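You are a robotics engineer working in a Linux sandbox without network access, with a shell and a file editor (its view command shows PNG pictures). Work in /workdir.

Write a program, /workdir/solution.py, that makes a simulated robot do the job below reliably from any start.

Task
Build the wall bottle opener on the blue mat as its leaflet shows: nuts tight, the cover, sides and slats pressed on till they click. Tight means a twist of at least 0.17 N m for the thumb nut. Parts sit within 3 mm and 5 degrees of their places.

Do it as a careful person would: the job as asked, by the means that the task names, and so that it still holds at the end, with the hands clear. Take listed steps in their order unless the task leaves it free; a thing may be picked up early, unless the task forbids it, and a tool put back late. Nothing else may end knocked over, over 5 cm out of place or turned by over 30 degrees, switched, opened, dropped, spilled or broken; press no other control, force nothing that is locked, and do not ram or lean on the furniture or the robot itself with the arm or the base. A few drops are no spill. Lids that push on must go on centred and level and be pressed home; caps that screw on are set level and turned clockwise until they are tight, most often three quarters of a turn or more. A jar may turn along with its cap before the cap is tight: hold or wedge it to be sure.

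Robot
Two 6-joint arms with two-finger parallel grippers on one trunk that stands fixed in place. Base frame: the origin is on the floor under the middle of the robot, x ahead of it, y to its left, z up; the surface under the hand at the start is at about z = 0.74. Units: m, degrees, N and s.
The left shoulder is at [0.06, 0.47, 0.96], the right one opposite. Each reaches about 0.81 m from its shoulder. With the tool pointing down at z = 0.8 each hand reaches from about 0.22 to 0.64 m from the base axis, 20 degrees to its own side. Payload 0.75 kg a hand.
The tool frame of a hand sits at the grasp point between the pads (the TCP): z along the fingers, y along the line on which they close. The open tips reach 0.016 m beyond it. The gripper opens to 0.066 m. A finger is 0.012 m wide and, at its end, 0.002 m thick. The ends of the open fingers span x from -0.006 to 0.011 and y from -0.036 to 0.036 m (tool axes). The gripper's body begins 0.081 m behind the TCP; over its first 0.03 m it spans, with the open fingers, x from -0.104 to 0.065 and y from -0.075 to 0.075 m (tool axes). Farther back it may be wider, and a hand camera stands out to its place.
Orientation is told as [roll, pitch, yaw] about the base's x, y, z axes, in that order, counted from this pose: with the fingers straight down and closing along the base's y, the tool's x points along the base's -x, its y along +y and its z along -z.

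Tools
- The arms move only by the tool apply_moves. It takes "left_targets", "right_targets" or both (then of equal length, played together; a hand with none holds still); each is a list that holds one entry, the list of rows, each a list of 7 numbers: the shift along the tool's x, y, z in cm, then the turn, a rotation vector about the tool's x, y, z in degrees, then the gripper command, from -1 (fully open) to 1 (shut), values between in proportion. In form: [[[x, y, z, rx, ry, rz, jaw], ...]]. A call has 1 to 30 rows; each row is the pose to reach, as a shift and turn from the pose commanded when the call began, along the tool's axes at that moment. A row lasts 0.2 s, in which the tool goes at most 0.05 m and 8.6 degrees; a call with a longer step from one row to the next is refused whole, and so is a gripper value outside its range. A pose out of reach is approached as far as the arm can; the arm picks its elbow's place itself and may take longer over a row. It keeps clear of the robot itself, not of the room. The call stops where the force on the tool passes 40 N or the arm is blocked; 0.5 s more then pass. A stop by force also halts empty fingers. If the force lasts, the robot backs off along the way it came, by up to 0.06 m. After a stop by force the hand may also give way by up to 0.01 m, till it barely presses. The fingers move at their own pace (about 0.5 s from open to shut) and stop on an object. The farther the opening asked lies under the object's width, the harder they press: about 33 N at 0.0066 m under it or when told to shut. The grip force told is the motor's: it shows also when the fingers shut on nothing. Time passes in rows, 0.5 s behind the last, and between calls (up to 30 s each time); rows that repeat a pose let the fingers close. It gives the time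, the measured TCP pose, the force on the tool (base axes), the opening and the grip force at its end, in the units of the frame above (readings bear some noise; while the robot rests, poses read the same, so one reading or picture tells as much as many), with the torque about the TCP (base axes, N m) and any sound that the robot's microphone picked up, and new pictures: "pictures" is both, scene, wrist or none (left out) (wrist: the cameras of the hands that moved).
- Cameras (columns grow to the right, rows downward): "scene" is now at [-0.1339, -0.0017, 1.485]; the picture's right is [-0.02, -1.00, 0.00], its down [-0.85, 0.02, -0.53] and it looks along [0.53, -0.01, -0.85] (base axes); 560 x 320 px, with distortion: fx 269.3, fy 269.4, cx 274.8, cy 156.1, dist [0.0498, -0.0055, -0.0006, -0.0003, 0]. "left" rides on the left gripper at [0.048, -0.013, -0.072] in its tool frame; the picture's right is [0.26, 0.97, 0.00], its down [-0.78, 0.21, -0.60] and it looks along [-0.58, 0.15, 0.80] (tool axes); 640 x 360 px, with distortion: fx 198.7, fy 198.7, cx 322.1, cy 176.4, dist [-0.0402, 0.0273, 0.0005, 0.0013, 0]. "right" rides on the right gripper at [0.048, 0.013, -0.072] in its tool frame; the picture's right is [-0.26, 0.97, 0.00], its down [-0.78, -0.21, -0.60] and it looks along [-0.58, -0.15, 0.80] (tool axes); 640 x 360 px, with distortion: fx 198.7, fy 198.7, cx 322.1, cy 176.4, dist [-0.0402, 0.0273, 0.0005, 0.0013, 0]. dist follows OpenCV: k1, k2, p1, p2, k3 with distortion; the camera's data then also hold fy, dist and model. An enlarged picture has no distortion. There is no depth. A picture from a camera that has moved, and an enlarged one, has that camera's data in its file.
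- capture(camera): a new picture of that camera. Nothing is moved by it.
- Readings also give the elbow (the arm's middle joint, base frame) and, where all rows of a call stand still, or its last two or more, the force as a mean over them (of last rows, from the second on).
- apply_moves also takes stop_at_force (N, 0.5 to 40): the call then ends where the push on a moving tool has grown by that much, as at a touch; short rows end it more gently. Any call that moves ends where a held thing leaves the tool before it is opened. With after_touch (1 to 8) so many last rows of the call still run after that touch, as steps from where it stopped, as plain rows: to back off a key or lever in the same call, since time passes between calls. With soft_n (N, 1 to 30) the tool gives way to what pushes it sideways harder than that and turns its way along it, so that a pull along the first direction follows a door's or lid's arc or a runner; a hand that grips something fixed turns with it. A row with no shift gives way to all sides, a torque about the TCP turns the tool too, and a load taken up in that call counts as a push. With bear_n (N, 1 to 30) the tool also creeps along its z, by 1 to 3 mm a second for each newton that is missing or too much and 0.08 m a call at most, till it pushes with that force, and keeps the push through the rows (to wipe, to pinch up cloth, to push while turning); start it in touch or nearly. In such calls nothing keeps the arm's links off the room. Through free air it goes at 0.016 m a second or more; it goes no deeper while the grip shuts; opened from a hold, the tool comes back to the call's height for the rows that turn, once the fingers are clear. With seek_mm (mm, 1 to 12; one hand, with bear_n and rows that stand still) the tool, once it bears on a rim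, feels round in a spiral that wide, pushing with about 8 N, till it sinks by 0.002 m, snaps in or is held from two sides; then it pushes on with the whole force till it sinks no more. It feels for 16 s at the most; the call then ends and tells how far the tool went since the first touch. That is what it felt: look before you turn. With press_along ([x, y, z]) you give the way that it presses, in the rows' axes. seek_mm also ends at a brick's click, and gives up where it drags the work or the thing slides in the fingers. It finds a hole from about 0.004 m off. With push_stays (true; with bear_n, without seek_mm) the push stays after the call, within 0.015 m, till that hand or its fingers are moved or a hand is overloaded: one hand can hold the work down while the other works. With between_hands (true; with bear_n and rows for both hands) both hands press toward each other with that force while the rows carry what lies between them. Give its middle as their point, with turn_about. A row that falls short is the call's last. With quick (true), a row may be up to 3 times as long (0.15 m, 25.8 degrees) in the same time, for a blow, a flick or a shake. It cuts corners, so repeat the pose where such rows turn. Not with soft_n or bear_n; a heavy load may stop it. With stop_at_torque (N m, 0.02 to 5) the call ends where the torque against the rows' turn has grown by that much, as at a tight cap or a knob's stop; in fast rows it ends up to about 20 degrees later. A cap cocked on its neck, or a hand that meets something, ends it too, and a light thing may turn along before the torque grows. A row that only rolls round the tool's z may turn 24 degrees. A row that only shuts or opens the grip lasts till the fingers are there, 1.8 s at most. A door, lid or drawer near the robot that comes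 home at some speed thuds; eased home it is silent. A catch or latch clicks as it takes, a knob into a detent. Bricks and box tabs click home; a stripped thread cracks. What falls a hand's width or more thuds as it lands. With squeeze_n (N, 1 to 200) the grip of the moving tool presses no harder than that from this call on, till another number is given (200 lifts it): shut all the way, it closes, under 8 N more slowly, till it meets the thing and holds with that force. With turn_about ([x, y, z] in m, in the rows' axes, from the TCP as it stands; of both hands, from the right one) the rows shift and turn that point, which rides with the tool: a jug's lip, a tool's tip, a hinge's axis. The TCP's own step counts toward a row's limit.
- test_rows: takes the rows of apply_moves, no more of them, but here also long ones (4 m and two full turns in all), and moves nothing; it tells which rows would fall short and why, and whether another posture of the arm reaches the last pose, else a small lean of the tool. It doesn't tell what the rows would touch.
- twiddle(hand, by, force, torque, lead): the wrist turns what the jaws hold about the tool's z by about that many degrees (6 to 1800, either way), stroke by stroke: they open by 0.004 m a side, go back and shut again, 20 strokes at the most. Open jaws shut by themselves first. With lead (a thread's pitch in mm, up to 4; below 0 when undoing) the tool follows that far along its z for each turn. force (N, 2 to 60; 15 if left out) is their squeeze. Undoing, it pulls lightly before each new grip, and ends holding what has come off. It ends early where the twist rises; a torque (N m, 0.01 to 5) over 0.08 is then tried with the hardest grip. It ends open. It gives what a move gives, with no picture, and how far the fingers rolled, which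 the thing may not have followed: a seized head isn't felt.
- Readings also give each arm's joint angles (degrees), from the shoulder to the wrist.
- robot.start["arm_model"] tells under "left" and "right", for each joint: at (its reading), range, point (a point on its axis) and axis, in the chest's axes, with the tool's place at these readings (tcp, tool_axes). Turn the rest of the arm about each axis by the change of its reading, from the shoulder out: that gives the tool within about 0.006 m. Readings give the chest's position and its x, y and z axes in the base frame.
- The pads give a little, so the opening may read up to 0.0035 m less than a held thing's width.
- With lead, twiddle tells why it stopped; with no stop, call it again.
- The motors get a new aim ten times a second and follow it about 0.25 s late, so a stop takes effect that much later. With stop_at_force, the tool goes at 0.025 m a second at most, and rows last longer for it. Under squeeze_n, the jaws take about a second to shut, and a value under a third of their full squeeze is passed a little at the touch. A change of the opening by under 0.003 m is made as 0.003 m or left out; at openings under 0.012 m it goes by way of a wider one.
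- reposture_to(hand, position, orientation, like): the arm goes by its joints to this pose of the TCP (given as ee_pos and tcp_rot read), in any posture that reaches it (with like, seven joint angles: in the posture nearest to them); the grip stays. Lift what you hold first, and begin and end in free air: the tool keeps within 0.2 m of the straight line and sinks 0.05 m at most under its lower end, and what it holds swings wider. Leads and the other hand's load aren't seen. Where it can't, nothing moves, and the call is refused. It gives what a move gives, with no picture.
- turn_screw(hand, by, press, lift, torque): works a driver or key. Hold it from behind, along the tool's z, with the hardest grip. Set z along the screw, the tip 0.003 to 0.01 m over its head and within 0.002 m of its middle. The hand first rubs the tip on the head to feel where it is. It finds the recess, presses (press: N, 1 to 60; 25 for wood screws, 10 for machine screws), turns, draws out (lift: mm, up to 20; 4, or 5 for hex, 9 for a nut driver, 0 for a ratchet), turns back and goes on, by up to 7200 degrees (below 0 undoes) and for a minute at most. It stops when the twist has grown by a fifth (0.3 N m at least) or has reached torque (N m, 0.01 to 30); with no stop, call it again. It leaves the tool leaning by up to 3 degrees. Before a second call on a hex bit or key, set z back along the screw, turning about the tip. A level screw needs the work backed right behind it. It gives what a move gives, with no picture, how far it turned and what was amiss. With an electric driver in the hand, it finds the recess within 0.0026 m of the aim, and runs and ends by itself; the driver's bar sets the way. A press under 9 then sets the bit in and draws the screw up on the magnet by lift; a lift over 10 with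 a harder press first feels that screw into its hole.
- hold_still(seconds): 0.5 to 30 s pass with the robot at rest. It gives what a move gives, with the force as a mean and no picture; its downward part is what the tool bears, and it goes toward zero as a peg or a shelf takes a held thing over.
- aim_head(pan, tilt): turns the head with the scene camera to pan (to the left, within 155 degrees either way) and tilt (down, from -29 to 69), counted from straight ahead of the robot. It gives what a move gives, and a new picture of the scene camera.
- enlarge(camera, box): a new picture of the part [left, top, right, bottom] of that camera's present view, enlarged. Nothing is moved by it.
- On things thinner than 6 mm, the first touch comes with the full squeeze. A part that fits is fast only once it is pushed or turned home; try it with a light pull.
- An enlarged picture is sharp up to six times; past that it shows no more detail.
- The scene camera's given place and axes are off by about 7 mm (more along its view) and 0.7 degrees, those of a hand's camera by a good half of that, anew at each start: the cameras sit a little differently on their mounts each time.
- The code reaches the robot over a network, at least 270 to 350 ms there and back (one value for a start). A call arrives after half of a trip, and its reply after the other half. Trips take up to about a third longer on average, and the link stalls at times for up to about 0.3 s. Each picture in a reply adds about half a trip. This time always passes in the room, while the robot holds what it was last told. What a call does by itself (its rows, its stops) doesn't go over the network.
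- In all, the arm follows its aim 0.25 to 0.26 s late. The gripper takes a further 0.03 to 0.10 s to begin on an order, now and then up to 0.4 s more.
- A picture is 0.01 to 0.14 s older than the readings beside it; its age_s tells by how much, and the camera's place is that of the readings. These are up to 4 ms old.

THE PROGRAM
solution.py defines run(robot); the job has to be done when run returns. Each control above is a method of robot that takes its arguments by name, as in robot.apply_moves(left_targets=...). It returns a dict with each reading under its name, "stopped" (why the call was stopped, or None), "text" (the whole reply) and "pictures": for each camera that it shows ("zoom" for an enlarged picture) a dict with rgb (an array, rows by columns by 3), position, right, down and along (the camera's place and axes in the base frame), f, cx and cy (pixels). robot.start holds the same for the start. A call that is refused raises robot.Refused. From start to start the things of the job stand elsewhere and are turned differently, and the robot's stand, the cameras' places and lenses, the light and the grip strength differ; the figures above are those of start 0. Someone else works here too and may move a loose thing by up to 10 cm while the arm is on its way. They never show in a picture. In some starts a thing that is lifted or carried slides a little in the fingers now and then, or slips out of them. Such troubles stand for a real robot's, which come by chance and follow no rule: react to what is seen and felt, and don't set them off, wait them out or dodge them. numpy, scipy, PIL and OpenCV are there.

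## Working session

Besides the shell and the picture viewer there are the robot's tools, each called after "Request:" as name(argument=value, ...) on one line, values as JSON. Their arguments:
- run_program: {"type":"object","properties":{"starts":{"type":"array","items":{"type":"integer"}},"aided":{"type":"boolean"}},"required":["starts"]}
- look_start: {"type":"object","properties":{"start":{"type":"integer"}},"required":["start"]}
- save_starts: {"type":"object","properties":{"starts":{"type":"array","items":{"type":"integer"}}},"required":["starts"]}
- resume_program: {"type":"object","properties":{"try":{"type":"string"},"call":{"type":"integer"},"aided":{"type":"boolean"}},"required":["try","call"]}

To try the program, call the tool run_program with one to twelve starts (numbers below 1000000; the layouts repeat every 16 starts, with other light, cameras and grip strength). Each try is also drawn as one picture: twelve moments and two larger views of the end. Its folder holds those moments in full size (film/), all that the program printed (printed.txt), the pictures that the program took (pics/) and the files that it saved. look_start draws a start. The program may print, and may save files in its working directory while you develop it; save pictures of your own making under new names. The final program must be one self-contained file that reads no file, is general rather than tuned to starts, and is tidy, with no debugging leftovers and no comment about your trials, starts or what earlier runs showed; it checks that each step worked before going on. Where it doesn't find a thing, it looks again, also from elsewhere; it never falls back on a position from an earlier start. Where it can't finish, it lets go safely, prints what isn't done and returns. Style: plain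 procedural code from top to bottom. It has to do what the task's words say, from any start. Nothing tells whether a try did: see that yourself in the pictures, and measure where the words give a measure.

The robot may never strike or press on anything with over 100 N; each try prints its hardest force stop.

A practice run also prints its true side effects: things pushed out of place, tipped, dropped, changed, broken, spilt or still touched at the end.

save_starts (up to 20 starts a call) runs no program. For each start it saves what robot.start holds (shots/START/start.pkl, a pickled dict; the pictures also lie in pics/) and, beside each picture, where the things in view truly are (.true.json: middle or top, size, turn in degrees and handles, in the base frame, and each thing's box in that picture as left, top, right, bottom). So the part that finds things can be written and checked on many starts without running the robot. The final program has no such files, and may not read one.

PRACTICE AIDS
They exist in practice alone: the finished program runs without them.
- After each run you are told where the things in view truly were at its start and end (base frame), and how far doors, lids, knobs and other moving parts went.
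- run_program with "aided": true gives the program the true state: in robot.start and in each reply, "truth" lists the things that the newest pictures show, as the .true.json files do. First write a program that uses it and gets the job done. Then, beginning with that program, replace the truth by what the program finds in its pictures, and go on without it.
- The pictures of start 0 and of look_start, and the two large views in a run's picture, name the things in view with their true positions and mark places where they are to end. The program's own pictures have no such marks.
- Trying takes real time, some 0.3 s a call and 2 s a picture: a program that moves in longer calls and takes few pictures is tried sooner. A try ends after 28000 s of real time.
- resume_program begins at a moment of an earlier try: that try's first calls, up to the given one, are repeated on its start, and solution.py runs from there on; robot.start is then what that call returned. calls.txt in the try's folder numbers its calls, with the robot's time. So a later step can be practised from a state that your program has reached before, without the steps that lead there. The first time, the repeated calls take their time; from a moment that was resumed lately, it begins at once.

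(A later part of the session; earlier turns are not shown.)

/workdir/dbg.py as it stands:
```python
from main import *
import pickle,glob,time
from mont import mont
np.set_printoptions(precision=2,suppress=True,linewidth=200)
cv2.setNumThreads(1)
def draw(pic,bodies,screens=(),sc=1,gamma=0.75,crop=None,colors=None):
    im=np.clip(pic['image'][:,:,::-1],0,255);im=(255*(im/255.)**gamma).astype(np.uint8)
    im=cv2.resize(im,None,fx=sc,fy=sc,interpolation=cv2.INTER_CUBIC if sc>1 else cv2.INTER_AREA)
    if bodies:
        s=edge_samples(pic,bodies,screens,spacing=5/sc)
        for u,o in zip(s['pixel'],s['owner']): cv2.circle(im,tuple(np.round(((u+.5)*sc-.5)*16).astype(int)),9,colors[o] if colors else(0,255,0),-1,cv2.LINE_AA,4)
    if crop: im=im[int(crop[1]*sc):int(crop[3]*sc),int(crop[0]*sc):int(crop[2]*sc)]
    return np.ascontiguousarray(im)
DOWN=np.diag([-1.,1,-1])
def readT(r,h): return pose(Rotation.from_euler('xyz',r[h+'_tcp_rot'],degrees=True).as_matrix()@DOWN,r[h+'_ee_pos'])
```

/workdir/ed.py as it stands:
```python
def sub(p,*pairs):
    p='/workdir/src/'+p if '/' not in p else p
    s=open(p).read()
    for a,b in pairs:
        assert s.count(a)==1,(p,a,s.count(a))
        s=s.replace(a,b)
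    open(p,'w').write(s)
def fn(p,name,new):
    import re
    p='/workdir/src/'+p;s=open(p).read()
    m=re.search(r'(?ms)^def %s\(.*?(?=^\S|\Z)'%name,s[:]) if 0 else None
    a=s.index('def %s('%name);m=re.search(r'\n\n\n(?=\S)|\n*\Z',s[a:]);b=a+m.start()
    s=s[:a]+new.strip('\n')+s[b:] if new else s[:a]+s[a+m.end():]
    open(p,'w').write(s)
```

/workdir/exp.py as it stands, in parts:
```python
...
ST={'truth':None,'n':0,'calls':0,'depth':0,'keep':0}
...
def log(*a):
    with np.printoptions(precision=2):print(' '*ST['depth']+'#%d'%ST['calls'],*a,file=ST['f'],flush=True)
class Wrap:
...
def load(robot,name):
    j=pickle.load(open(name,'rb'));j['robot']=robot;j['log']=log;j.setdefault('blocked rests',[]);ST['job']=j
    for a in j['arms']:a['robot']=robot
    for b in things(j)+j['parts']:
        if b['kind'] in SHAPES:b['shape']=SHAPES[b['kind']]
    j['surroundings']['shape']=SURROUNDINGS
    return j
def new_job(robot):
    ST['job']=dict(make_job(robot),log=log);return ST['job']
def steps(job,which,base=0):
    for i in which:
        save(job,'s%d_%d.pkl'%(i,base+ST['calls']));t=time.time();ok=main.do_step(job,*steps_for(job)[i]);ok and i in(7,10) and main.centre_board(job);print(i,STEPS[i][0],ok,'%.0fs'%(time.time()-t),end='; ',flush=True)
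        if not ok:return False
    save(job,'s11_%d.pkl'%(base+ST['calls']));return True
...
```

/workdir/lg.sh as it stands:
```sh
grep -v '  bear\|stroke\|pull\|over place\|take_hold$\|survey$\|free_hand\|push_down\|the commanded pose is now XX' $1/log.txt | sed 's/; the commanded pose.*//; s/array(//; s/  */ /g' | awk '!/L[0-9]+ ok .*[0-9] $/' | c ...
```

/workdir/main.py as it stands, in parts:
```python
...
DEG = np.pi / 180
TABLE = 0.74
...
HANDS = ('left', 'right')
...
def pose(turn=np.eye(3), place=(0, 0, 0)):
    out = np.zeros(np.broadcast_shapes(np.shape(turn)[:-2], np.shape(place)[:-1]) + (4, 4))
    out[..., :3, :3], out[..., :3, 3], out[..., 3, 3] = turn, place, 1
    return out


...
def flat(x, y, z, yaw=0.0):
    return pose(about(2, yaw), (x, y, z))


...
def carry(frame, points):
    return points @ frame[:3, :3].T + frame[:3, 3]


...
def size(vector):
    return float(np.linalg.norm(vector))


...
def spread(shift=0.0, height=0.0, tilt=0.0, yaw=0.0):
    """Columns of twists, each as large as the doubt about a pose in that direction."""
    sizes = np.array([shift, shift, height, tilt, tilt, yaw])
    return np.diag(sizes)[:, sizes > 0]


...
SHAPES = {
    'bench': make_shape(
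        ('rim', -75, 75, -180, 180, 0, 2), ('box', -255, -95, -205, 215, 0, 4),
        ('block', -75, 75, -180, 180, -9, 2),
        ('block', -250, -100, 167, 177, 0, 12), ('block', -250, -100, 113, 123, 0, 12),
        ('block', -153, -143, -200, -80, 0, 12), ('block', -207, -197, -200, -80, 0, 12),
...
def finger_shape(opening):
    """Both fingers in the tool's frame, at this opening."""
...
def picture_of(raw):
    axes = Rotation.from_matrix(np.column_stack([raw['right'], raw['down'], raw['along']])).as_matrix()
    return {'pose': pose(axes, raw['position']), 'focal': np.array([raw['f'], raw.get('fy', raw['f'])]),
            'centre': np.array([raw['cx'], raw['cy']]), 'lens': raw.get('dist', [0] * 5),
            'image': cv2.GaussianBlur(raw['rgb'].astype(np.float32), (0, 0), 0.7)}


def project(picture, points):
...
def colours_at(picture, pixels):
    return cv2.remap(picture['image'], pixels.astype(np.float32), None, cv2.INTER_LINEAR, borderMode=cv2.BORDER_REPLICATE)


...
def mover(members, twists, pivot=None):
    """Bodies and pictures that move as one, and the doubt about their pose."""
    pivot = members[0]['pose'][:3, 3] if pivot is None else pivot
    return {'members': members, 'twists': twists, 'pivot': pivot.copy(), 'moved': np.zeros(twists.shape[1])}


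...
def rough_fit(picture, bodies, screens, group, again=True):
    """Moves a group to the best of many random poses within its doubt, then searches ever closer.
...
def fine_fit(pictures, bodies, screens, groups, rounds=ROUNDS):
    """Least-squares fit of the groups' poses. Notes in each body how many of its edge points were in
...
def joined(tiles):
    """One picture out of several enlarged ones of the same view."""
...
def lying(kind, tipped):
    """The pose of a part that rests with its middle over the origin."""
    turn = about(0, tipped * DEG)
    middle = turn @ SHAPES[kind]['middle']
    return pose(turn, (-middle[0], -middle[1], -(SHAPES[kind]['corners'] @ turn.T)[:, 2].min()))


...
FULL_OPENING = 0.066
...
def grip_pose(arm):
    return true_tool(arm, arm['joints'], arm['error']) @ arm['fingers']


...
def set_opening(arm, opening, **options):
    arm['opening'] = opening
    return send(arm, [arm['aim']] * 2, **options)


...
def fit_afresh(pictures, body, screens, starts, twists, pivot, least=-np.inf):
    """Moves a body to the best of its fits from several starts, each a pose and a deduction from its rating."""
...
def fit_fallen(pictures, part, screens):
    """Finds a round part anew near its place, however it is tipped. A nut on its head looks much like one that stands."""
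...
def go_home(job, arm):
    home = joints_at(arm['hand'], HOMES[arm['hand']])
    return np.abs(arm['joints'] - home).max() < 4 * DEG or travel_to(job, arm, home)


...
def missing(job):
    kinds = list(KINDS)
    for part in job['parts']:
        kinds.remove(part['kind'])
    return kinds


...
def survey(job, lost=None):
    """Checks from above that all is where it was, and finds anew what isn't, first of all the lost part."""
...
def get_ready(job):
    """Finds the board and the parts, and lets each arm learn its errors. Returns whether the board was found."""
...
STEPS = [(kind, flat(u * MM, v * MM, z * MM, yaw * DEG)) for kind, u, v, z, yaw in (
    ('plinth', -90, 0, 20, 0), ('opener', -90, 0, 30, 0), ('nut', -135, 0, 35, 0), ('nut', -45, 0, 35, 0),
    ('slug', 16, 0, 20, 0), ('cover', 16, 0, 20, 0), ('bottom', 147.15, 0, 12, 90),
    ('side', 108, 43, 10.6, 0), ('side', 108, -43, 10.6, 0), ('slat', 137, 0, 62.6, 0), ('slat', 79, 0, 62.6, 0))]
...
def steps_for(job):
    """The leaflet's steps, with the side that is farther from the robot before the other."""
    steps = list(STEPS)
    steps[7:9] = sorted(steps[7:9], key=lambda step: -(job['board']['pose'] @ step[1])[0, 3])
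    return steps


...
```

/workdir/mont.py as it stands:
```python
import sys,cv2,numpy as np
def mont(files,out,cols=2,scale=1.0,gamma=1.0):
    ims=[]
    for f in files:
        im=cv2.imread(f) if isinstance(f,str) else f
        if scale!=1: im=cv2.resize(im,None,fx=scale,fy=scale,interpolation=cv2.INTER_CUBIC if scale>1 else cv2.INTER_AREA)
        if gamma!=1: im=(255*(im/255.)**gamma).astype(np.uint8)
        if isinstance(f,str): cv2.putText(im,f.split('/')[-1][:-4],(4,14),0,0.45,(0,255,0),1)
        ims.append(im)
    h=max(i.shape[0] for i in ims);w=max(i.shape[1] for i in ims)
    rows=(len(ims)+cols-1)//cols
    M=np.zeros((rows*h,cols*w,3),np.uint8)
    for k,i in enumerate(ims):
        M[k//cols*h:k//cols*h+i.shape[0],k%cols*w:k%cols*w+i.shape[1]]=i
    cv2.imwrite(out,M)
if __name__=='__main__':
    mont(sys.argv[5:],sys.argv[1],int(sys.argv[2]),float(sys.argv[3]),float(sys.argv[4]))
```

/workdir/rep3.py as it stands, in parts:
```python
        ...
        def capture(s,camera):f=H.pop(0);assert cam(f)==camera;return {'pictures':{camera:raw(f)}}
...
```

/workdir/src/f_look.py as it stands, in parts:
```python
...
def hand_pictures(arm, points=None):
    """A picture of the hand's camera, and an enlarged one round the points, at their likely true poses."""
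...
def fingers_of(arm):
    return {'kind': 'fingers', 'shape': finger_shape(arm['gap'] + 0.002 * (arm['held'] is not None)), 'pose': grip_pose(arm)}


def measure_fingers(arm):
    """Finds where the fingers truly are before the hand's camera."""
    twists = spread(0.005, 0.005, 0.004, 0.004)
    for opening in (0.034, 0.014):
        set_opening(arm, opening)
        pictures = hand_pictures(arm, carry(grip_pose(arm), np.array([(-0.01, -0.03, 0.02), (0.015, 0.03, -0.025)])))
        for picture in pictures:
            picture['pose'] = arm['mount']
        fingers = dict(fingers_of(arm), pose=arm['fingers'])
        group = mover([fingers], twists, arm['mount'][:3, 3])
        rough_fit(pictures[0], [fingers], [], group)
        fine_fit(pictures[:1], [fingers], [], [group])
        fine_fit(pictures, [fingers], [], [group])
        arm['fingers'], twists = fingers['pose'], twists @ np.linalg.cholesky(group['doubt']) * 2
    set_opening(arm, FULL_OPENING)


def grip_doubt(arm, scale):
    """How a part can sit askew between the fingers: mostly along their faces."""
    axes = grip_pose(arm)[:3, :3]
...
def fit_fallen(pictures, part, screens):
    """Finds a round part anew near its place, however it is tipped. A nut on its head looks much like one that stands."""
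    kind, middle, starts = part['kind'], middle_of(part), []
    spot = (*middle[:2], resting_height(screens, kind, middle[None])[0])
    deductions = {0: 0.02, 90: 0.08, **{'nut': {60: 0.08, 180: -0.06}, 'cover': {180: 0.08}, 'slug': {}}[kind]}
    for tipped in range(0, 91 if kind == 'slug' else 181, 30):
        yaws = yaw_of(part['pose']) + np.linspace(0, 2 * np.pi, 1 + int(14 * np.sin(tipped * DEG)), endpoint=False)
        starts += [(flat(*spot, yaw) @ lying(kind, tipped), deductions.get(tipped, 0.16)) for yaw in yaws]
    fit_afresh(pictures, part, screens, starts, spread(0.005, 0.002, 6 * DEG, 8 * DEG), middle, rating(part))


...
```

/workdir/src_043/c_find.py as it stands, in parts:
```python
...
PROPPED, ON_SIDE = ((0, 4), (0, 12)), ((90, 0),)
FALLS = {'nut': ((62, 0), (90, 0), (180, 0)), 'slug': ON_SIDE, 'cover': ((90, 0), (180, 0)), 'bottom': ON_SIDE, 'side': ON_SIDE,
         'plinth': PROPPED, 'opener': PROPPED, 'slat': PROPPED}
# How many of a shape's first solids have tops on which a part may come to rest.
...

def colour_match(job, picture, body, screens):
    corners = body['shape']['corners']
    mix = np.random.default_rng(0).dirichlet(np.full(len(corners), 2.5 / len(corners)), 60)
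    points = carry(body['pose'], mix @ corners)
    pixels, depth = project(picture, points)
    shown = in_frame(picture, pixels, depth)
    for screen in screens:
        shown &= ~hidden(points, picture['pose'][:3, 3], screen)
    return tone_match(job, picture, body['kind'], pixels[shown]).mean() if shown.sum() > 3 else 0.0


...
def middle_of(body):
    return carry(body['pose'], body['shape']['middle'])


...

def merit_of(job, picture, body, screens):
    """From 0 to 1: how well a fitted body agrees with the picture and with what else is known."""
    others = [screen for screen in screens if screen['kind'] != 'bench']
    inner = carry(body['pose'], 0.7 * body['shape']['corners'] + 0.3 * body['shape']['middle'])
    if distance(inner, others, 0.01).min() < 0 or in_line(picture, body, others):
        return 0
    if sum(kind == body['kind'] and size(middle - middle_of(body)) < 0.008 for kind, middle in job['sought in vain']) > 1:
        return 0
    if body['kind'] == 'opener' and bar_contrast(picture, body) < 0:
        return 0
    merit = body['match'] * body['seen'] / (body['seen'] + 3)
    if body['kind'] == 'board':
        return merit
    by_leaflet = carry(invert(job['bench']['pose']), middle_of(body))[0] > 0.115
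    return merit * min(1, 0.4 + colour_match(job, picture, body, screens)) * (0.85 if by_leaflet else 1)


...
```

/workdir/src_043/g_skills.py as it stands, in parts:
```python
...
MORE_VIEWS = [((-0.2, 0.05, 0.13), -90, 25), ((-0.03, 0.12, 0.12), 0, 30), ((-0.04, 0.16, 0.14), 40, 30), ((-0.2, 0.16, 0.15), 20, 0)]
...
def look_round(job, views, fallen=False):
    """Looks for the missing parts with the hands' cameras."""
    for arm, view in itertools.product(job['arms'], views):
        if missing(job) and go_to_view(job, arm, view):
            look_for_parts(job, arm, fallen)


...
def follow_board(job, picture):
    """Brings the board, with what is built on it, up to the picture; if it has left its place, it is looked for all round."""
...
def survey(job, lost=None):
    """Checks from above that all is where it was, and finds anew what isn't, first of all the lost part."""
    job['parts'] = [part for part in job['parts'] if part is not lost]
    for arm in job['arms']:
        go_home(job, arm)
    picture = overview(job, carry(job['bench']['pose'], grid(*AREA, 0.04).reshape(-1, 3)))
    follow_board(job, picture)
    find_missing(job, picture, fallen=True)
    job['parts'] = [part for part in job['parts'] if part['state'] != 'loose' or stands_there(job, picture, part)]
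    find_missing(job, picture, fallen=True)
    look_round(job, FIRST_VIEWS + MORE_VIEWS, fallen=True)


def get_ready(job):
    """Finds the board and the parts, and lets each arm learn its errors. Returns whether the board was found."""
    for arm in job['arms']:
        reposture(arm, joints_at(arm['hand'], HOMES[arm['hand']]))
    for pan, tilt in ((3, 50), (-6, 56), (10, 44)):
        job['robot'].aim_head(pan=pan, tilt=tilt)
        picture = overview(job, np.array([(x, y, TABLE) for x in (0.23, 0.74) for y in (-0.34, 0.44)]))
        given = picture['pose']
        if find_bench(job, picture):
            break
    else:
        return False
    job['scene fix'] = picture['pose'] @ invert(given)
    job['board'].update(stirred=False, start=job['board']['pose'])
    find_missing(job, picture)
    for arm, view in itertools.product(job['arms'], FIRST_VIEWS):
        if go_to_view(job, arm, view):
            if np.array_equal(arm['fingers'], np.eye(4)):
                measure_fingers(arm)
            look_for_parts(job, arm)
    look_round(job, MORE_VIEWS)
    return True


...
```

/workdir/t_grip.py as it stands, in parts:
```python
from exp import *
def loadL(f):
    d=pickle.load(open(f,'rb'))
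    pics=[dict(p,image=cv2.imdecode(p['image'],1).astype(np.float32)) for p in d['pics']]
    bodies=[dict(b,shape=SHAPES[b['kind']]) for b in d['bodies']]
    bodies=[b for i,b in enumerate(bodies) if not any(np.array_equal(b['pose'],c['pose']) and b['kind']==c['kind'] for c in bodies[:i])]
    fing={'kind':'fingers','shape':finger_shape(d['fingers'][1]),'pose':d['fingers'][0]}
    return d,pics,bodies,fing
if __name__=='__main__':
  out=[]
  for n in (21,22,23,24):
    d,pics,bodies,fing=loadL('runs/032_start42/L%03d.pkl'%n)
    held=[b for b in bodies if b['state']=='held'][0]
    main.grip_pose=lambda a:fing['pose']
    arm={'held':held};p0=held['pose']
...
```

```bash
cd /workdir; cat /tmp/a0 /tmp/a1 | grep merit | sed 's/, /,/' > /tmp/c.txt; echo PHANTOMS; awk '$7>20 && $5>0.44' /tmp/c.txt; echo TRUE_LOW_CHANGE; awk '$7<=12 && $9>10 && $12<0.35' /tmp/c.txt
```

```text
PHANTOMS
041_start100/F003 nut (90,0) merit 0.61 err 124 home 180 chg 0.03 0.05 0.08 g 0.03 tilt 90/180
041_start109/F001 opener (0,4) merit 0.51 err 55 home 54 chg 0.03 0.05 0.08 g 0.00 tilt 13/0
041_start109/F001 opener (0,12) merit 0.61 err 414 home 412 chg 0.02 0.03 0.05 g 0.00 tilt 28/0
041_start97/F001 plinth (0,0) merit 0.50 err 25 home 120 chg 0.51 0.94 1.40 g 0.01 tilt 0/0
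041_start97/F001 plinth (0,4) merit 0.69 err 30 home 115 chg 0.50 0.90 1.34 g 0.01 tilt 11/0
041_start97/F011 opener (0,4) merit 0.48 err 73 home 74 chg 0.68 1.57 1.72 g 0.03 tilt 8/0
041_start97/F011 opener (0,12) merit 0.49 err 69 home 70 chg 0.72 1.59 1.72 g 0.03 tilt 7/0
041_start97/F011 plinth (0,4) merit 0.45 err 37 home 109 chg 0.56 0.91 1.35 g 0.03 tilt 9/0
041_start98/F002 opener (0,12) merit 0.48 err 34 home 47 chg 0.32 0.38 0.51 g 0.03 tilt 28/0
042_start113/F063 slat (0,0) merit 0.47 err 52 home 196 chg 0.37 0.40 0.47 g 0.03 tilt 0/6
041_start101/F004 nut (180,0) merit 0.56 err 25 home 101 chg 0.35 0.47 0.65 g 0.04 tilt 180/93
041_start109/F004 opener (0,0) merit 0.45 err 54 home 53 chg 0.01 0.04 0.07 g 0.00 tilt 0/0
041_start109/F004 opener (0,4) merit 0.46 err 57 home 55 chg 0.02 0.05 0.07 g 0.00 tilt 8/0
041_start109/F004 opener (0,12) merit 0.55 err 412 home 410 chg 0.02 0.03 0.06 g 0.00 tilt 28/0
041_start109/F004 slug (90,0) merit 0.48 err 97 home 97 chg 0.01 0.02 0.04 g 0.00 tilt 90/0
041_start109/F028 nut (0,0) merit 0.61 err 150 home 286 chg 0.01 0.02 0.04 g 0.01 tilt 0/90
041_start110/F028 nut (62,0) merit 0.51 err 179 home 178 chg 0.47 0.49 0.68 g 0.00 tilt 62/0
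041_start110/F028 nut (90,0) merit 0.66 err 312 home 312 chg 0.02 0.05 0.07 g 0.00 tilt 90/0
041_start110/F028 nut (180,0) merit 0.46 err 284 home 284 chg 0.02 0.03 0.05 g 0.00 tilt 180/0
041_start110/F028 plinth (0,12) merit 0.62 err 276 home 412 chg 0.02 0.04 0.28 g 0.00 tilt 42/18
041_start97/F007 plinth (0,4) merit 0.69 err 29 home 115 chg 0.51 0.87 1.33 g 0.01 tilt 11/0
042_start113/F002 slat (0,4) merit 0.45 err 121 home 276 chg 0.40 0.46 0.58 g 0.03 tilt 2/6
042_start113/F002 slat (0,12) merit 0.64 err 33 home 33 chg 0.03 0.04 0.06 g 0.03 tilt 23/0
042_start113/F035 slat (0,4) merit 0.46 err 124 home 278 chg 0.38 0.46 0.58 g 0.03 tilt 3/6
042_start113/F035 slat (0,12) merit 0.62 err 33 home 34 chg 0.04 0.04 0.06 g 0.03 tilt 20/0
TRUE_LOW_CHANGE
041_start109/F019 opener (0,12) merit 0.78 err 11 home 12 chg 0.01 0.02 0.03 g 0.00 tilt 2/0
042_start113/F034 slat (0,12) merit 0.91 err 11 home 12 chg 0.03 0.04 0.06 g 0.03 tilt 2/0
042_start114/F004 cover (0,0) merit 0.74 err 1 home 454 chg 0.04 0.10 0.47 g 0.03 tilt 0/0
042_start114/F004 cover (90,0) merit 0.60 err 6 home 456 chg 0.02 0.07 0.50 g 0.03 tilt 90/0
042_start114/F004 cover (180,0) merit 0.54 err 1 home 454 chg 0.02 0.07 0.75 g 0.03 tilt 180/0
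041_start101/F001 plinth (0,0) merit 0.86 err 0 home 14 chg 0.03 0.06 0.11 g 0.04 tilt 0/0
041_start101/F001 plinth (0,4) merit 0.88 err 5 home 14 chg 0.03 0.06 0.10 g 0.04 tilt 1/0
041_start101/F001 plinth (0,12) merit 0.87 err 12 home 17 chg 0.03 0.06 0.10 g 0.04 tilt 1/0
041_start103/F001 plinth (0,0) merit 0.78 err 1 home 34 chg 0.04 0.13 0.67 g 0.05 tilt 0/5
041_start103/F001 plinth (0,4) merit 0.90 err 3 home 33 chg 0.04 0.14 0.77 g 0.05 tilt 5/5
041_start103/F001 plinth (0,12) merit 0.88 err 11 home 34 chg 0.04 0.14 0.74 g 0.05 tilt 4/5
041_start103/F005 nut (0,0) merit 0.63 err 2 home 227 chg 0.25 0.33 0.64 g 0.04 tilt 0/90
041_start106/F005 nut (0,0) merit 0.52 err 3 home 433 chg 0.26 0.34 0.42 g 0.01 tilt 0/57
041_start108/F002 opener (0,0) merit 0.86 err 1 home 28 chg 0.14 0.24 0.47 g 0.01 tilt 0/0
041_start108/F002 opener (0,4) merit 0.89 err 6 home 30 chg 0.14 0.24 0.48 g 0.01 tilt 1/0
041_start108/F002 opener (0,12) merit 0.87 err 11 home 34 chg 0.14 0.24 0.48 g 0.01 tilt 1/0
041_start96/F002 opener (0,12) merit 0.84 err 12 home 11 chg 0.04 0.08 0.16 g 0.01 tilt 1/0
042_start113/F060 slat (0,0) merit 0.90 err 1 home 15 chg 0.04 0.09 0.57 g 0.03 tilt 0/0
042_start113/F060 slat (0,4) merit 0.91 err 5 home 15 chg 0.05 0.10 0.56 g 0.03 tilt 1/0
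042_start113/F060 slat (0,12) merit 0.90 err 12 home 17 chg 0.05 0.10 0.56 g 0.03 tilt 2/0
042_start113/F064 slat (0,0) merit 0.77 err 4 home 12 chg 0.04 0.07 0.11 g 0.03 tilt 0/0
042_start113/F064 slat (0,4) merit 0.84 err 2 home 11 chg 0.04 0.07 0.14 g 0.03 tilt 1/0
042_start113/F064 slat (0,12) merit 0.85 err 5 home 15 chg 0.04 0.07 0.14 g 0.03 tilt 0/0
042_start116/F002 opener (0,12) merit 0.88 err 12 home 14 chg 0.02 0.04 0.05 g 0.02 tilt 1/0
042_start120/F005 cover (0,0) merit 0.84 err 1 home 11 chg 0.03 0.06 0.12 g 0.01 tilt 0/0
```

```bash
cd /workdir; export PYTHONPATH=.:$PYTHONPATH OMP_NUM_THREADS=1; python3 - <<'E'
from ed import *
fn('f_look.py','measure_fingers','''
def measure_fingers(arm):
    """Finds where the fingers truly are before the hand's camera, whose place is least sure along its view."""
    mount, twists = arm['mount'], spread(0.005, 0.005, 0.004, 0.004)
    starts = [pose(place=mount[:3, 2] * depth) for depth in np.arange(-0.016, 0.013, 0.004)]
    for opening in (0.034, 0.014):
        set_opening(arm, opening)
        pictures = hand_pictures(arm, carry(grip_pose(arm), np.array([(-0.01, -0.03, 0.02), (0.015, 0.03, -0.025)])))
        pictures, fits = [dict(picture, pose=mount) for picture in pictures], []
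        for start in starts:
            fingers = dict(fingers_of(arm), pose=start)
            group = mover([fingers], twists, mount[:3, 3])
            rough_fit(pictures[0], [fingers], [], group)
            fine_fit(pictures[:1], [fingers], [], [group])
            fits.append((fine_fit(pictures, [fingers], [], [group])[0], fingers['pose'], group['doubt']))
        _, arm['fingers'], doubt = max(fits, key=lambda fit: fit[0])
        starts, twists = [arm['fingers']], twists @ np.linalg.cholesky(doubt) * 2
    set_opening(arm, FULL_OPENING)
''')
sub('f_look.py',('''    deductions = {0: 0.02, 90: 0.08, **{'nut': {60: 0.08, 180: -0.06}, 'cover': {180: 0.08}, 'slug': {}}[kind]}
    for tipped in range(0, 91 if kind == 'slug' else 181, 30):
''','''    deductions = {0: 0.02, 90: 0.08, **{'nut': {60: 0.08, 180: -0.06}, 'cover': {180: 0.08}, 'slug': {45: 0.08}}[kind]}
    for tipped in (0, 25, 45, 65, 90) if kind == 'slug' else range(0, 181, 30):
'''))
sub('c_find.py',("""FALLS = {'nut': ((62, 0), (90, 0), (180, 0)), 'slug': ON_SIDE, 'cover': ((90, 0), (180, 0)), 'bottom': ON_SIDE, 'side': ON_SIDE,
         'plinth': PROPPED, 'opener': PROPPED, 'slat': PROPPED}""","""FALLS = {'nut': ((62, 0), (90, 0), (180, 0)), 'slug': ((45, 0), (90, 0)), 'cover': ((90, 0), (180, 0)),
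         'bottom': ON_SIDE, 'side': ON_SIDE, 'plinth': PROPPED, 'opener': PROPPED, 'slat': PROPPED}"""),
("""def colour_match(job, picture, body, screens):
    corners = body['shape']['corners']
    mix = np.random.default_rng(0).dirichlet(np.full(len(corners), 2.5 / len(corners)), 60)
    points = carry(body['pose'], mix @ corners)
""","""def inner_points(body):
    corners = body['shape']['corners']
    mix = np.random.default_rng(0).dirichlet(np.full(len(corners), 2.5 / len(corners)), 60)
    return carry(body['pose'], mix @ corners)


def colour_match(job, picture, body, screens):
    points = inner_points(body)
"""),
("""def merit_of(job, picture, body, screens):""",'''def mere_scenery(job, picture, body):
    """Whether the camera's first picture shows the same at the body's place, though no such part was there."""
    near = 0.006 + body['shape']['radius'] / 4
    if 'first' not in picture or any(kind == body['kind'] and size(middle - middle_of(body)) < near for kind, middle in job['first places']):
        return False
    now, then = [np.log(colours_at(view, project(view, inner_points(body)[None])[0])[0] + 8) for view in (picture, picture['first'])]
    return np.percentile(np.abs(now - then).max(1), 75) < 0.16


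def merit_of(job, picture, body, screens):'''),
("""    return merit * min(1, 0.4 + colour_match(job, picture, body, screens)) * (0.85 if by_leaflet else 1)""",
"""    merit *= (0.85 if by_leaflet else 1) * (0.65 if mere_scenery(job, picture, body) else 1)
    return merit * min(1, 0.4 + colour_match(job, picture, body, screens))"""))
sub('g_skills.py',("""reshape(-1, 3)))
    follow_board(job, picture)""","""reshape(-1, 3)))
    picture['first'] = job['first overview']
    follow_board(job, picture)"""),
("""    look_round(job, MORE_VIEWS)
    return True""","""    look_round(job, MORE_VIEWS)
    job['first overview'], job['first places'] = picture, [(part['kind'], middle_of(part)) for part in job['parts']]
    return True"""))
E
python3 build.py; grep -n "capture" runs/043_start136/calls.txt | wc -l; ls runs/043_start136/pics | grep scene | grep png | tr '\n' ' '; sed -n '1,12p' runs/043_start136/calls.txt
```

```text
82
000_scene.png 003_scene.png 004_scene.png 457_scene.png 471_scene.png 483_scene.png 513_scene.png 530_scene.png 541_scene.png 552_scene.png 563_scene.png 574_scene.png 596_scene.png 607_scene.png 618_scene.png 629_scene.png 1 1.5 s reposture_to
2 3.7 s reposture_to
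3 5.1 s aim_head
4 5.6 s capture
5 6.1 s enlarge
6 6.5 s enlarge
7 7.0 s enlarge
8 7.5 s enlarge
9 25.5 s apply_moves
10 26.9 s apply_moves
11 27.2 s capture
12 27.6 s enlarge
```

```bash
cd /workdir; python3 - <<'E'
L=[l.split() for l in open('runs/043_start136/calls.txt')]
for i in range(len(L)-4):
    if [x[3] for x in L[i:i+4]]==['capture','enlarge','enlarge','enlarge']:print(L[i])
E
sed -n '380,420p' runs/043_start136/calls.txt | tr '\n' ';'; ls runs/043_start136/pics | grep png | awk -F_ '$1>425 && $1<515' | tr '\n' ' '
```

```text
['4', '5.6', 's', 'capture']
['410', '775.0', 's', 'capture']
['424', '813.7', 's', 'capture']
['435', '857.0', 's', 'capture']
['464', '945.5', 's', 'capture']
['481', '990.0', 's', 'capture']
['492', '1014.6', 's', 'capture']
['503', '1056.4', 's', 'capture']
['514', '1087.4', 's', 'capture']
['525', '1111.3', 's', 'capture']
['546', '1208.8', 's', 'capture']
['557', '1256.8', 's', 'capture']
['568', '1298.8', 's', 'capture']
['579', '1322.6', 's', 'capture']
380 724.5 s apply_moves;381 725.6 s reposture_to;382 726.8 s apply_moves;383 727.1 s capture;384 727.5 s enlarge;385 729.0 s apply_moves;386 730.4 s apply_moves;387 732.7 s apply_moves;388 733.9 s apply_moves;389 734.9 s reposture_to;390 736.1 s apply_moves;391 736.4 s capture;392 736.9 s enlarge;393 739.5 s apply_moves;394 739.9 s capture;395 740.3 s enlarge;396 749.8 s apply_moves;397 752.8 s apply_moves;398 753.1 s capture;399 753.6 s enlarge;400 755.6 s apply_moves;401 757.2 s apply_moves;402 758.8 s apply_moves;403 761.1 s apply_moves;404 763.8 s apply_moves;405 765.0 s apply_moves;406 766.0 s reposture_to;407 768.2 s apply_moves;408 773.2 s apply_moves;409 774.7 s apply_moves;410 775.0 s capture;411 775.4 s enlarge;412 775.9 s enlarge;413 776.3 s enlarge;414 776.8 s enlarge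;415 793.9 s apply_moves;416 795.1 s apply_moves;417 795.4 s capture;418 795.9 s enlarge;419 804.8 s apply_moves;420 806.0 s apply_moves;429_left.png 430_zoom.png 437_left.png 438_zoom.png 440_left.png 441_zoom.png 444_left.png 445_zoom.png 457_scene.png 458_zoom.png 459_zoom.png 460_zoom.png 461_zoom.png 464_right.png 465_zoom.png 468_right.png 469_zoom.png 471_scene.png 472_zoom.png 473_zoom.png 474_zoom.png 475_zoom.png 478_right.png 479_zoom.png 483_scene.png 484_zoom.png 485_zoom.png 486_zoom.png 487_zoom.png 490_right.png 491_zoom.png 496_left.png 511_left.png 513_scene.png 514_zoom.png 
```

```bash
cd /workdir; cat >> exp.py <<'E'
def raw_picture(p):
    from PIL import Image
    j=json.load(open(p[:-4]+'.json'));j['rgb']=np.array(Image.open(p).convert('RGB'));return picture_of(j)
def late_start(robot,folder,done,last):
    """goes on in an unaided try, with the first steps done"""
    r=Wrap(robot);r.start=dict(r.hold_still(seconds=.5),pictures={h:r.capture(camera=h)['pictures'][h] for h in HANDS})
    job=new_job(r);ST['keep']=1;fb=main.find_bench
    def find_bench(job,picture):
        ok=fb(job,picture)
        job['parts']=[dict(kind=k,shape=SHAPES[k],state='set',lift=0,place=p,pose=job['board']['pose']@p) for k,p in steps_for(job)[:done]]
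        return ok
    main.find_bench=find_bench;lr=main.look_round;main.look_round=lambda *a,**k:None
    get_ready(job);main.look_round=lr;log('MISSING',missing(job))
    p=joined([raw_picture('/workdir/%s/pics/%03d_zoom.png'%(folder,n)) for n in(5,6,7,8)]);p['pose']=job['scene fix']@p['pose'];job['first overview']=p
    job['parts']=[b for b in job['parts'] if b['kind']!=STEPS[done][0] or b['state']!='loose'];job['first places']=[x for x in job['first places'] if x[0]!=STEPS[done][0]]
    main.survey(job);steps(job,range(done,last+1))
    for a in job['arms']:go_home(job,a)
E
cat > solution.py <<'E'
import sys; sys.path.insert(0,'/workdir')
from exp import *
def run(robot): late_start(robot,'runs/043_start136',4,5)
E
```

```text
(no output)
```

Request:
resume_program(try="043_start136", call=409, aided=true)

```text
start 136: the program ran to its end; ended at 1236 s after 218 calls; force stops 0; side effects: none; picture: runs/045_start136/film.png
truly, at the start (base frame, m): back board middle [0.535, 0.14, 0.766], turned -90.0 degrees; pale plinth middle [0.32, 0.285, 0.757], turned -90.0 degrees; cast opener middle [0.388, 0.266, 0.762], turned -85.0 degrees; crate bottom middle [0.413, 0.14, 0.771], turned -90.0 degrees; magnet slug middle [0.51, -0.077, 0.75], turned -80.0 degrees; thumb nut middle [0.265, 0.128, 0.75], turned -154.0 degrees; crate side middle [0.313, 0.14, 0.777], turned -90.0 degrees; crate slat middle [0.363, 0.023, 0.757], turned -85.0 degrees; thumb nut middle [0.575, 0.356, 0.75], turned 55.0 degrees; crate side middle [0.363, 0.14, 0.777], turned -90.0 degrees; crate slat middle [0.359, -0.044, 0.757], turned -88.0 degrees; magnet cover middle [0.574, -0.09, 0.753], turned 66.0 degrees; end panel middle [0.505, 0.404, 0.874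], turned 0.0 degrees; end panel middle [0.505, 0.468, 0.874], turned 0.0 degrees; long divider middle [0.335, 0.507, 0.786], turned -90.0 degrees; short divider middle [0.505, 0.533, 0.781], turned 0.0 degrees
truly, at the end (base frame, m): back board middle [0.537, 0.14, 0.766], turned -89.0 degrees; pale plinth middle [0.535, 0.231, 0.767], turned 91.0 degrees; cast opener middle [0.535, 0.23, 0.782], turned -89.0 degrees; crate bottom middle [0.413, 0.14, 0.771], turned -90.0 degrees; thumb nut middle [0.536, 0.185, 0.787], turned -69.0 degrees; crate side middle [0.313, 0.14, 0.777], turned -90.0 degrees; crate slat middle [0.363, 0.023, 0.757], turned -85.0 degrees; thumb nut middle [0.534, 0.275, 0.787], turned -15.0 degrees; crate side middle [0.363, 0.14, 0.777], turned -90.0 degrees; crate slat middle [0.359, -0.044, 0.757], turned -88.0 degrees; magnet cover middle [0.537, 0.124, 0.775], turned -130.0 degrees; long divider middle [0.335, 0.507, 0.786], turned -90.0 degrees; end panel middle [0.505, 0.404, 0.874], turned 0.0 degrees; end panel middle [0.505, 0.468, 0.874], turned 0.0 degrees; short divider middle [0.505, 0.533, 0.781], turned 0.0 degrees; short divider middle [0.505, 0.593, 0.781], turned 0.0 degrees
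4 slug True 379s; 5 cover True 127s;
```

```bash
cd /workdir; sh lg.sh runs/045_start136 | cut -c1-220
```

```text
#39 MISSING []
 #46 F1 scene ['slug'] FOUND slug 0.54 true [224. -24. 11.] err [ 4.2 -1.3 -3.1] tilt 90/42
#46 PLAN slug ('rest', 'right', 1.8, -65, [-0., -0., 12.]))
 #50 L7 BAD x5 m0.56 brd 0.77/123 cam 2.0/0.1 slug 0.47/173 w0.34 true [224. -24. 11.] err [ 1. -2.3 -1.9] tilt 53/42
#50 take_hold FALSE
#50 FAILED slug
 #57 F2 scene ['slug'] FOUND slug 0.54 true [224. -24. 11.] err [ 4. -1.4 -3.2] tilt 90/42
#57 PLAN slug ('rest', 'right', 1.8, -65, [-0., -0., 12.]))
 #61 L8 BAD x5 m0.55 brd 0.77/122 cam 0.4/0.2 slug 0.45/176 w0.34 true [224. -24. 11.] err [-0.2 -1.9 -2.5] tilt 49/42
#61 take_hold FALSE
#61 FAILED slug
 #68 F3 scene ['slug']
 #68 F4 scene ['slug']
 #70 F5 hand ['slug'] FOUND slug 0.60 true [224. -24. 11.] err [-151.8 178.3 -3.4] tilt 90/42
#70 PLAN slug ('slide', 'left', 1.4, 5, [-100., -0., 28.]))
#70 slide_board
 #72 L10 ok x1 m0.72 brd 0.77/214 cam 1.4/0.1 board 0.77/214 w0.72 true [ 0. -0. 24.] err [0. 0. 0.5] tilt 0/0
 #87 L11 ok x1 m0.73 brd 0.80/214 cam 0.7/0.0 board 0.80/214 w0.75 true [ 0. -0. 24.] err [0. 0. 0.5] tilt 0/0
#87 PLAN slug None
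#87 FAILED slug
 #93 F6 scene ['slug'] FOUND slug 0.53 true [219. -25. 11.] err [ 4.4 2.6 -3. ] tilt 90/42
#93 PLAN slug ('rest', 'right', 1.9, -55, [-0., 0., 12.]))
 #97 L12 ok x5 m0.59 brd 0.75/166 cam 0.4/0.2 slug 0.56/178 w0.41 true [219. -25. 11.] err [3.5 2.5 0.2] tilt 48/42
#97 take_hold FALSE
#97 PLAN slug ('rest', 'right', 0.7, 65, [-0., -0., 12.]))
 #101 L13 BAD x5 m0.61 brd 0.68/136 cam 2.7/0.7 slug 0.46/175 w0.31 true [219. -25. 11.] err [4.2 2.4 0.2] tilt 48/42
#101 take_hold FALSE
#101 FAILED slug
 #107 F7 scene ['slug'] FOUND slug 0.54 true [219. -25. 11.] err [ 4.4 2.6 -3. ] tilt 90/42
#107 PLAN slug ('rest', 'right', 1.9, 60, [ 0., 0., 12.]))
 #110 L14 ok x5 m0.63 brd 0.93/99 cam 3.6/0.3 slug 0.68/245 w0.61 true [219. -25. 11.] err [0.6 1.7 0.5] tilt 42/42
#110 take_hold FALSE
#110 PLAN slug ('rest', 'right', 1.0, 70, [-0., 0., 12.]))
 #114 L15 ok x1 m0.80 brd 0.87/221 cam 0.4/0.2 slug 0.71/175 w0.61 true [219. -25. 11.] err [0.7 1.1 0.5] tilt 45/42
#120 put_down
 #125 L16 ok x5 m0.71 brd 0.58/34 cam 2.5/0.5 slug 0.69/144 w0.66 true [ 230. -244. 41.] err [ 4.4 1.5 -0.9] tilt 1/2 at [ 0.9 2.8 32.3 -0.8 -0.1 0. ]
 #131 L17 ok x5 m0.70 brd 0.59/40 cam 0.4/0.0 slug 0.62/207 w0.59 true [ 228. -243. 8.] err [4.6 1.3 0.8] tilt 0/0
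#131 PLAN slug ('fit', 'left', 2.3, 35, [ 0., -0., 12.]))
 #137 L18 ok x1 m0.76 brd 0.00/0 cam 2.8/0.2 slug 0.71/237 w0.64 true [ 228. -243. 8.] err [2.5 0.5 0.5] tilt 0/0
#147 L19 ok x1 m0.71 brd 0.71/471 cam 1.6/0.3 slug 0.73/213 w0.71 true [17. -1. 63.] err [-0.6 1.4 0.5] tilt 1/1 at [ 0.5 -0.2 33.5 -0.2 -0.7 0. ]
#148 lower_onto
 #151 L20 ok x1 m0.73 brd 0.72/441 cam 0.2/0.0 slug 0.81/213 w0.77 true [18. -1. 44.] err [-0.4 1. 0.7] tilt 1/1 at [ 1. -1.4 14.7 -0.6 0.1 -0.1]
 #156 L21 ok x1 m0.73 brd 0.70/417 cam 0.1/0.0 slug 0.82/163 w0.78 true [16. -0. 32.] err [0.5 0.3 0. ] tilt 0/0 at [ 0.4 -0.3 2. -0.1 0.1 0. ]
#161 L22 ok x1 m0.73 brd 0.72/404 cam 0.3/0.0 slug 0.84/184 w0.81 true [16. 1. 30.] err [ 0.1 -0.7 0.3] tilt 0/0
#161 PLAN cover ('rest', 'right', 4.8, 40, [-0., -0., 11.]))
 #166 L23 ok x1 m0.81 brd 0.80/132 cam 1.5/0.1 cover 0.88/210 w0.82 true [218. 88. 11.] err [ 0.6 0.8 -0.1] tilt 0/0
#174 put_down
 #178 L24 ok x1 m0.75 brd 0.81/281 cam 0.8/0.3 cover 0.89/197 w0.78 true [ 227. -162. 52.] err [ 1.5 -0.5 0.5] tilt 1/1 at [ 2.9 -1.9 41.8 -0.5 -1. -0. ]
 #184 L25 ok x1 m0.78 brd 0.85/170 cam 0.2/0.0 cover 0.85/218 w0.77 true [ 229. -163. 11.] err [ 0.6 -0.6 0.6] tilt 0/0
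#184 PLAN cover ('fit', 'left', 1.0, 30, [-0., -0., 11.]))
 #190 L26 ok x1 m0.90 brd 0.90/10 cam 0.3/0.1 cover 0.90/214 w0.87 true [ 229. -163. 11.] err [0.6 0.1 0.4] tilt 0/0
#200 L27 ok x1 m0.72 brd 0.71/491 cam 1.0/0.1 cover 0.88/208 w0.83 true [19. -0. 68.] err [0. 0.2 0.3] tilt 0/0 at [-1.5 2.7 35.3 0.1 0.4 -0. ]
#201 lower_onto
 #204 L28 ok x1 m0.73 brd 0.73/381 cam 0.2/0.1 cover 0.86/203 w0.83 true [16. 2. 47.] err [ 0.7 -0.5 0.5] tilt 1/1 at [-1.3 0.2 14.5 0.4 -0.6 0.3]
 #211 L29 ok x1 m0.74 brd 0.74/223 cam 0.3/0.1 cover 0.89/203 w0.84 true [16. 1. 35.] err [ 0.4 -0.2 0.4] tilt 0/0 at [-0.7 0.1 2.4 0. 0.1 0.5]
 #212 !! snap None []
#217 L30 ok x1 m0.77 brd 0.79/257 cam 0.1/0.0 cover 0.96/213 w0.93 true [16. -0. 33.] err [0. 0.4 0.3] tilt 0/0
```

```bash
cd /workdir; python3 mont.py /tmp/m.png 1 1.0 1.0 runs/045_start136/L007.jpg runs/045_start136/L012.jpg runs/045_start136/L014.jpg
```

```text
(no output)
```

View /tmp/m.png

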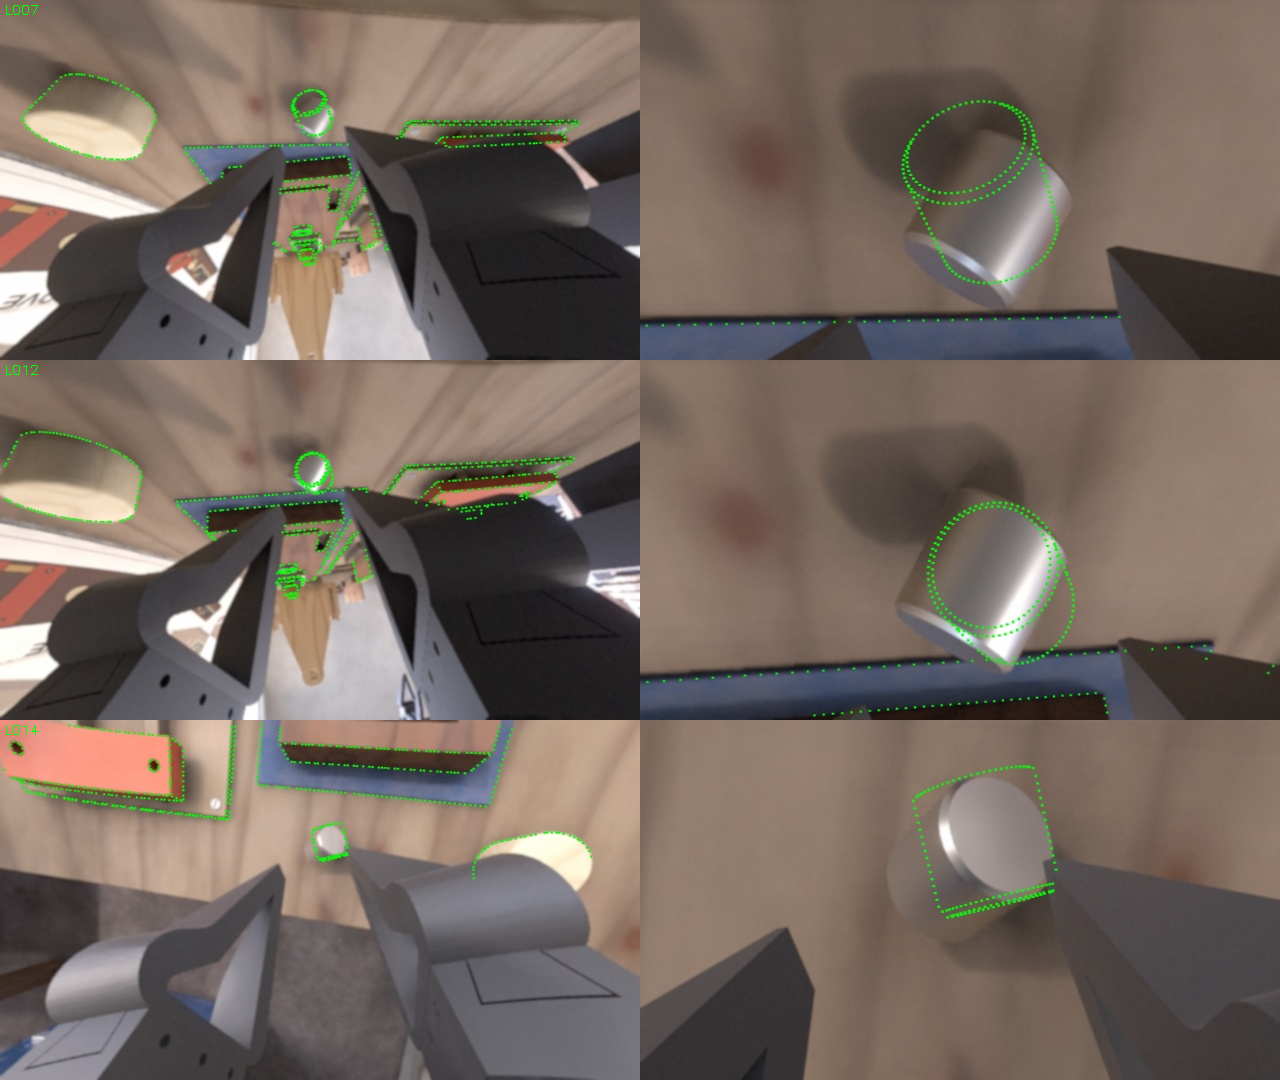

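```bash
cd /workdir; export PYTHONPATH=.:$PYTHONPATH OMP_NUM_THREADS=1; cat t_fall.py | head -40; cat > t_slug.py <<'E'
from t_grip4 import *
def loadL(f):
    d=pickle.load(open(f,'rb'));P=[dict(p,image=cv2.imdecode(p['image'],1).astype(np.float32)) for p in d['pics']]
    B=[dict(b,shape=SHAPES[b['kind']]) for b in d['bodies']]
    return d,P,B,{'kind':'fingers','pose':d['fingers'][0],'shape':finger_shape(d['fingers'][1])}
out=[]
for n in(7,8,12,13,14,15):
    d,P,B,F=loadL('runs/045_start136/L%03d.pkl'%n);s=[b for b in B if b['kind']=='slug'][0];sc=[F]+[b for b in B if b is not s]
    job={'board':[b for b in B if b['kind']=='board'][0]};ST['truth']=d['truth']
    for rep in range(2):
        a=dict(s,match=0,seen=0,weakest=0);t=time.time();fit_fallen(P,a,sc);print(n,'std %.2f/%d w%.2f'%(a['match'],a['seen'],a['weakest']),rel(job,a),a['pose'][:3,2]*10,'%.0fs'%(time.time()-t))
    m=middle_of(s);starts=[(flat(m[0]+x,m[1]+y,TABLE-.0007,yaw*DEG)@lying('slug',45),0) for yaw in range(0,360,15) for x,y in((0,0),(.004,0),(-.004,0),(0,.004),(0,-.004))]
    b=dict(s);fit_afresh(P,b,sc,starts,spread(0.004, 0.001, 4 * DEG, 8 * DEG),m);print(n,'dense %.2f/%d w%.2f'%(b['match'],b['seen'],b['weakest']),rel(job,b),b['pose'][:3,2]*10)
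    out.append(np.hstack([cv2.resize(draw(P[1],[x],sc),(480,270)) for x in(a,b)]))
cv2.imwrite('/tmp/m.png',np.hstack([np.vstack(out[:3]),np.vstack(out[3:])]))
E
python3 t_slug.py
```

```text
from t_grip4 import *
import re
def allh(f):
    d,pics,bodies,fing,job=setup(f)
    if not d['target']:return
    part=bodies[d['target'][0]]
    if part['kind'] not in ROUND or part['state']!='loose':return
    screens=[fing,{'kind':'surroundings','shape':SURROUNDINGS,'pose':job['bench']['pose']}]+[b for b in bodies if b is not part]
    middle = middle_of(part);t0=time.time()
    spot = (*middle[:2], resting_height(screens, part['kind'], middle[None])[0])
    out=[]
    for t in range(0,181,30):
        for yaw in np.linspace(0, 2 * np.pi, 1 + int(14 * np.sin(t * DEG)), endpoint=False):
            trial=dict(part,pose=flat(*spot,yaw)@lying(part['kind'],t));g=mover([trial],spread(0.005, 0.002, 6 * DEG, 8 * DEG),middle)
            rough_fit(pics[0],[trial],screens,g,False);fine_fit(pics[:1],[trial],screens,[g]);fine_fit(pics,[trial],screens,[g],FINER)
            out.append((t,trial['match'],trial['seen'],tilt(trial),(middle_of(trial)-middle)*1e3))
    T=[t for t in tbodies(d['truth']) if t['kind']==part['kind']]
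    s=truth(d,job,part);tt=s.split('/')[-1] if s else '?%s'%[round(t['tilt']) for t in T]
    e=re.search(r'err \[(.*?)\]',s);e=e and size(np.array(e[1].split(),float))
    B=[max((o for o in out if o[0]==t),key=lambda o:o[1]*o[2]/(o[2]+20)) for t in range(0,181,30)]
    print(f[9:-4].replace('start',''),part['kind'],'PH' if e and e>20 else '',tt,' '.join('%.0f'%(b[1]*100) for b in B),'best t%.0f n%d'%max(((b[3],b[2]),b[1]*b[2]/(b[2]+20)) [::-1] for b in B)[1],flush=True)
fs=[]
for lg in sorted(glob.glob('runs/041*/log.txt')+glob.glob('runs/040_start[79]*/log.txt')):
    prev=''
    for l in open(lg):
        m=re.search(r' L(\d+) (ok|BAD) x[45].* (nut|slug|cover) ',l)
        if m and 'take_hold' in prev:fs.append(lg[:-7]+'L%03d.pkl'%int(m[1]))
        prev=l
for f in fs[int(sys.argv[1])::2]:allh(f)
7 std 0.45/131 w0.39 true [224. -24.  11.] err [ 2.1 -1.5  0. ] tilt 50/42 [4.6 6.1 6.5] 1s
7 std 0.57/174 w0.35 true [224. -24.  11.] err [ 1.7 -1.   1.4] tilt 41/42 [5.2 4.  7.5] 1s
7 dense 0.57/166 w0.39 true [224. -24.  11.] err [ 1.  -1.1  0.5] tilt 42/42 [5.2 4.2 7.5]
8 std 0.51/148 w0.44 true [224. -24.  11.] err [ 0.  -1.9 -2.2] tilt 49/42 [5.4 5.2 6.6] 1s
8 std 0.51/148 w0.44 true [224. -24.  11.] err [ 0.1 -1.8 -2.1] tilt 48/42 [5.4 5.1 6.7] 1s
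8 dense 0.47/155 w0.40 true [224. -24.  11.] err [ 0.8 -1.8 -1.5] tilt 48/42 [5.4 5.2 6.6]
12 std 0.68/174 w0.45 true [219. -25.  11.] err [1.7 2.  1.2] tilt 42/42 [5.5 3.8 7.4] 1s
12 std 0.48/143 w0.41 true [219. -25.  11.] err [ 2.7  2.  -0.4] tilt 63/42 [-8.8  1.4  4.6] 1s
12 dense 0.63/168 w0.45 true [219. -25.  11.] err [ 1.2  1.1 -0.5] tilt 49/42 [5.6 5.  6.6]
13 std 0.49/87 w0.39 true [219. -25.  11.] err [ 1.2  3.7 -3.3] tilt 93/42 [ 6.5 -7.6 -0.5] 1s
13 std 0.48/175 w0.32 true [219. -25.  11.] err [4.7 2.8 0.3] tilt 52/42 [6.4 4.7 6.1] 1s
13 dense 0.55/140 w0.27 true [219. -25.  11.] err [1.3 0.5 0.1] tilt 52/42 [6.6 4.2 6.2]
14 std 0.67/224 w0.61 true [219. -25.  11.] err [0.5 1.7 0.5] tilt 42/42 [5.5 3.8 7.4] 1s
14 std 0.67/224 w0.61 true [219. -25.  11.] err [0.5 1.7 0.5] tilt 42/42 [5.5 3.8 7.4] 1s
14 dense 0.67/231 w0.60 true [219. -25.  11.] err [0.5 1.7 0.5] tilt 42/42 [5.5 3.8 7.4]
15 std 0.71/180 w0.61 true [219. -25.  11.] err [0.7 1.  0.6] tilt 45/42 [5.9 3.9 7.1] 1s
15 std 0.71/180 w0.61 true [219. -25.  11.] err [0.7 1.  0.6] tilt 45/42 [5.9 3.9 7.1] 1s
15 dense 0.71/179 w0.62 true [219. -25.  11.] err [0.7 1.1 0.5] tilt 45/42 [5.9 3.9 7.1]
```

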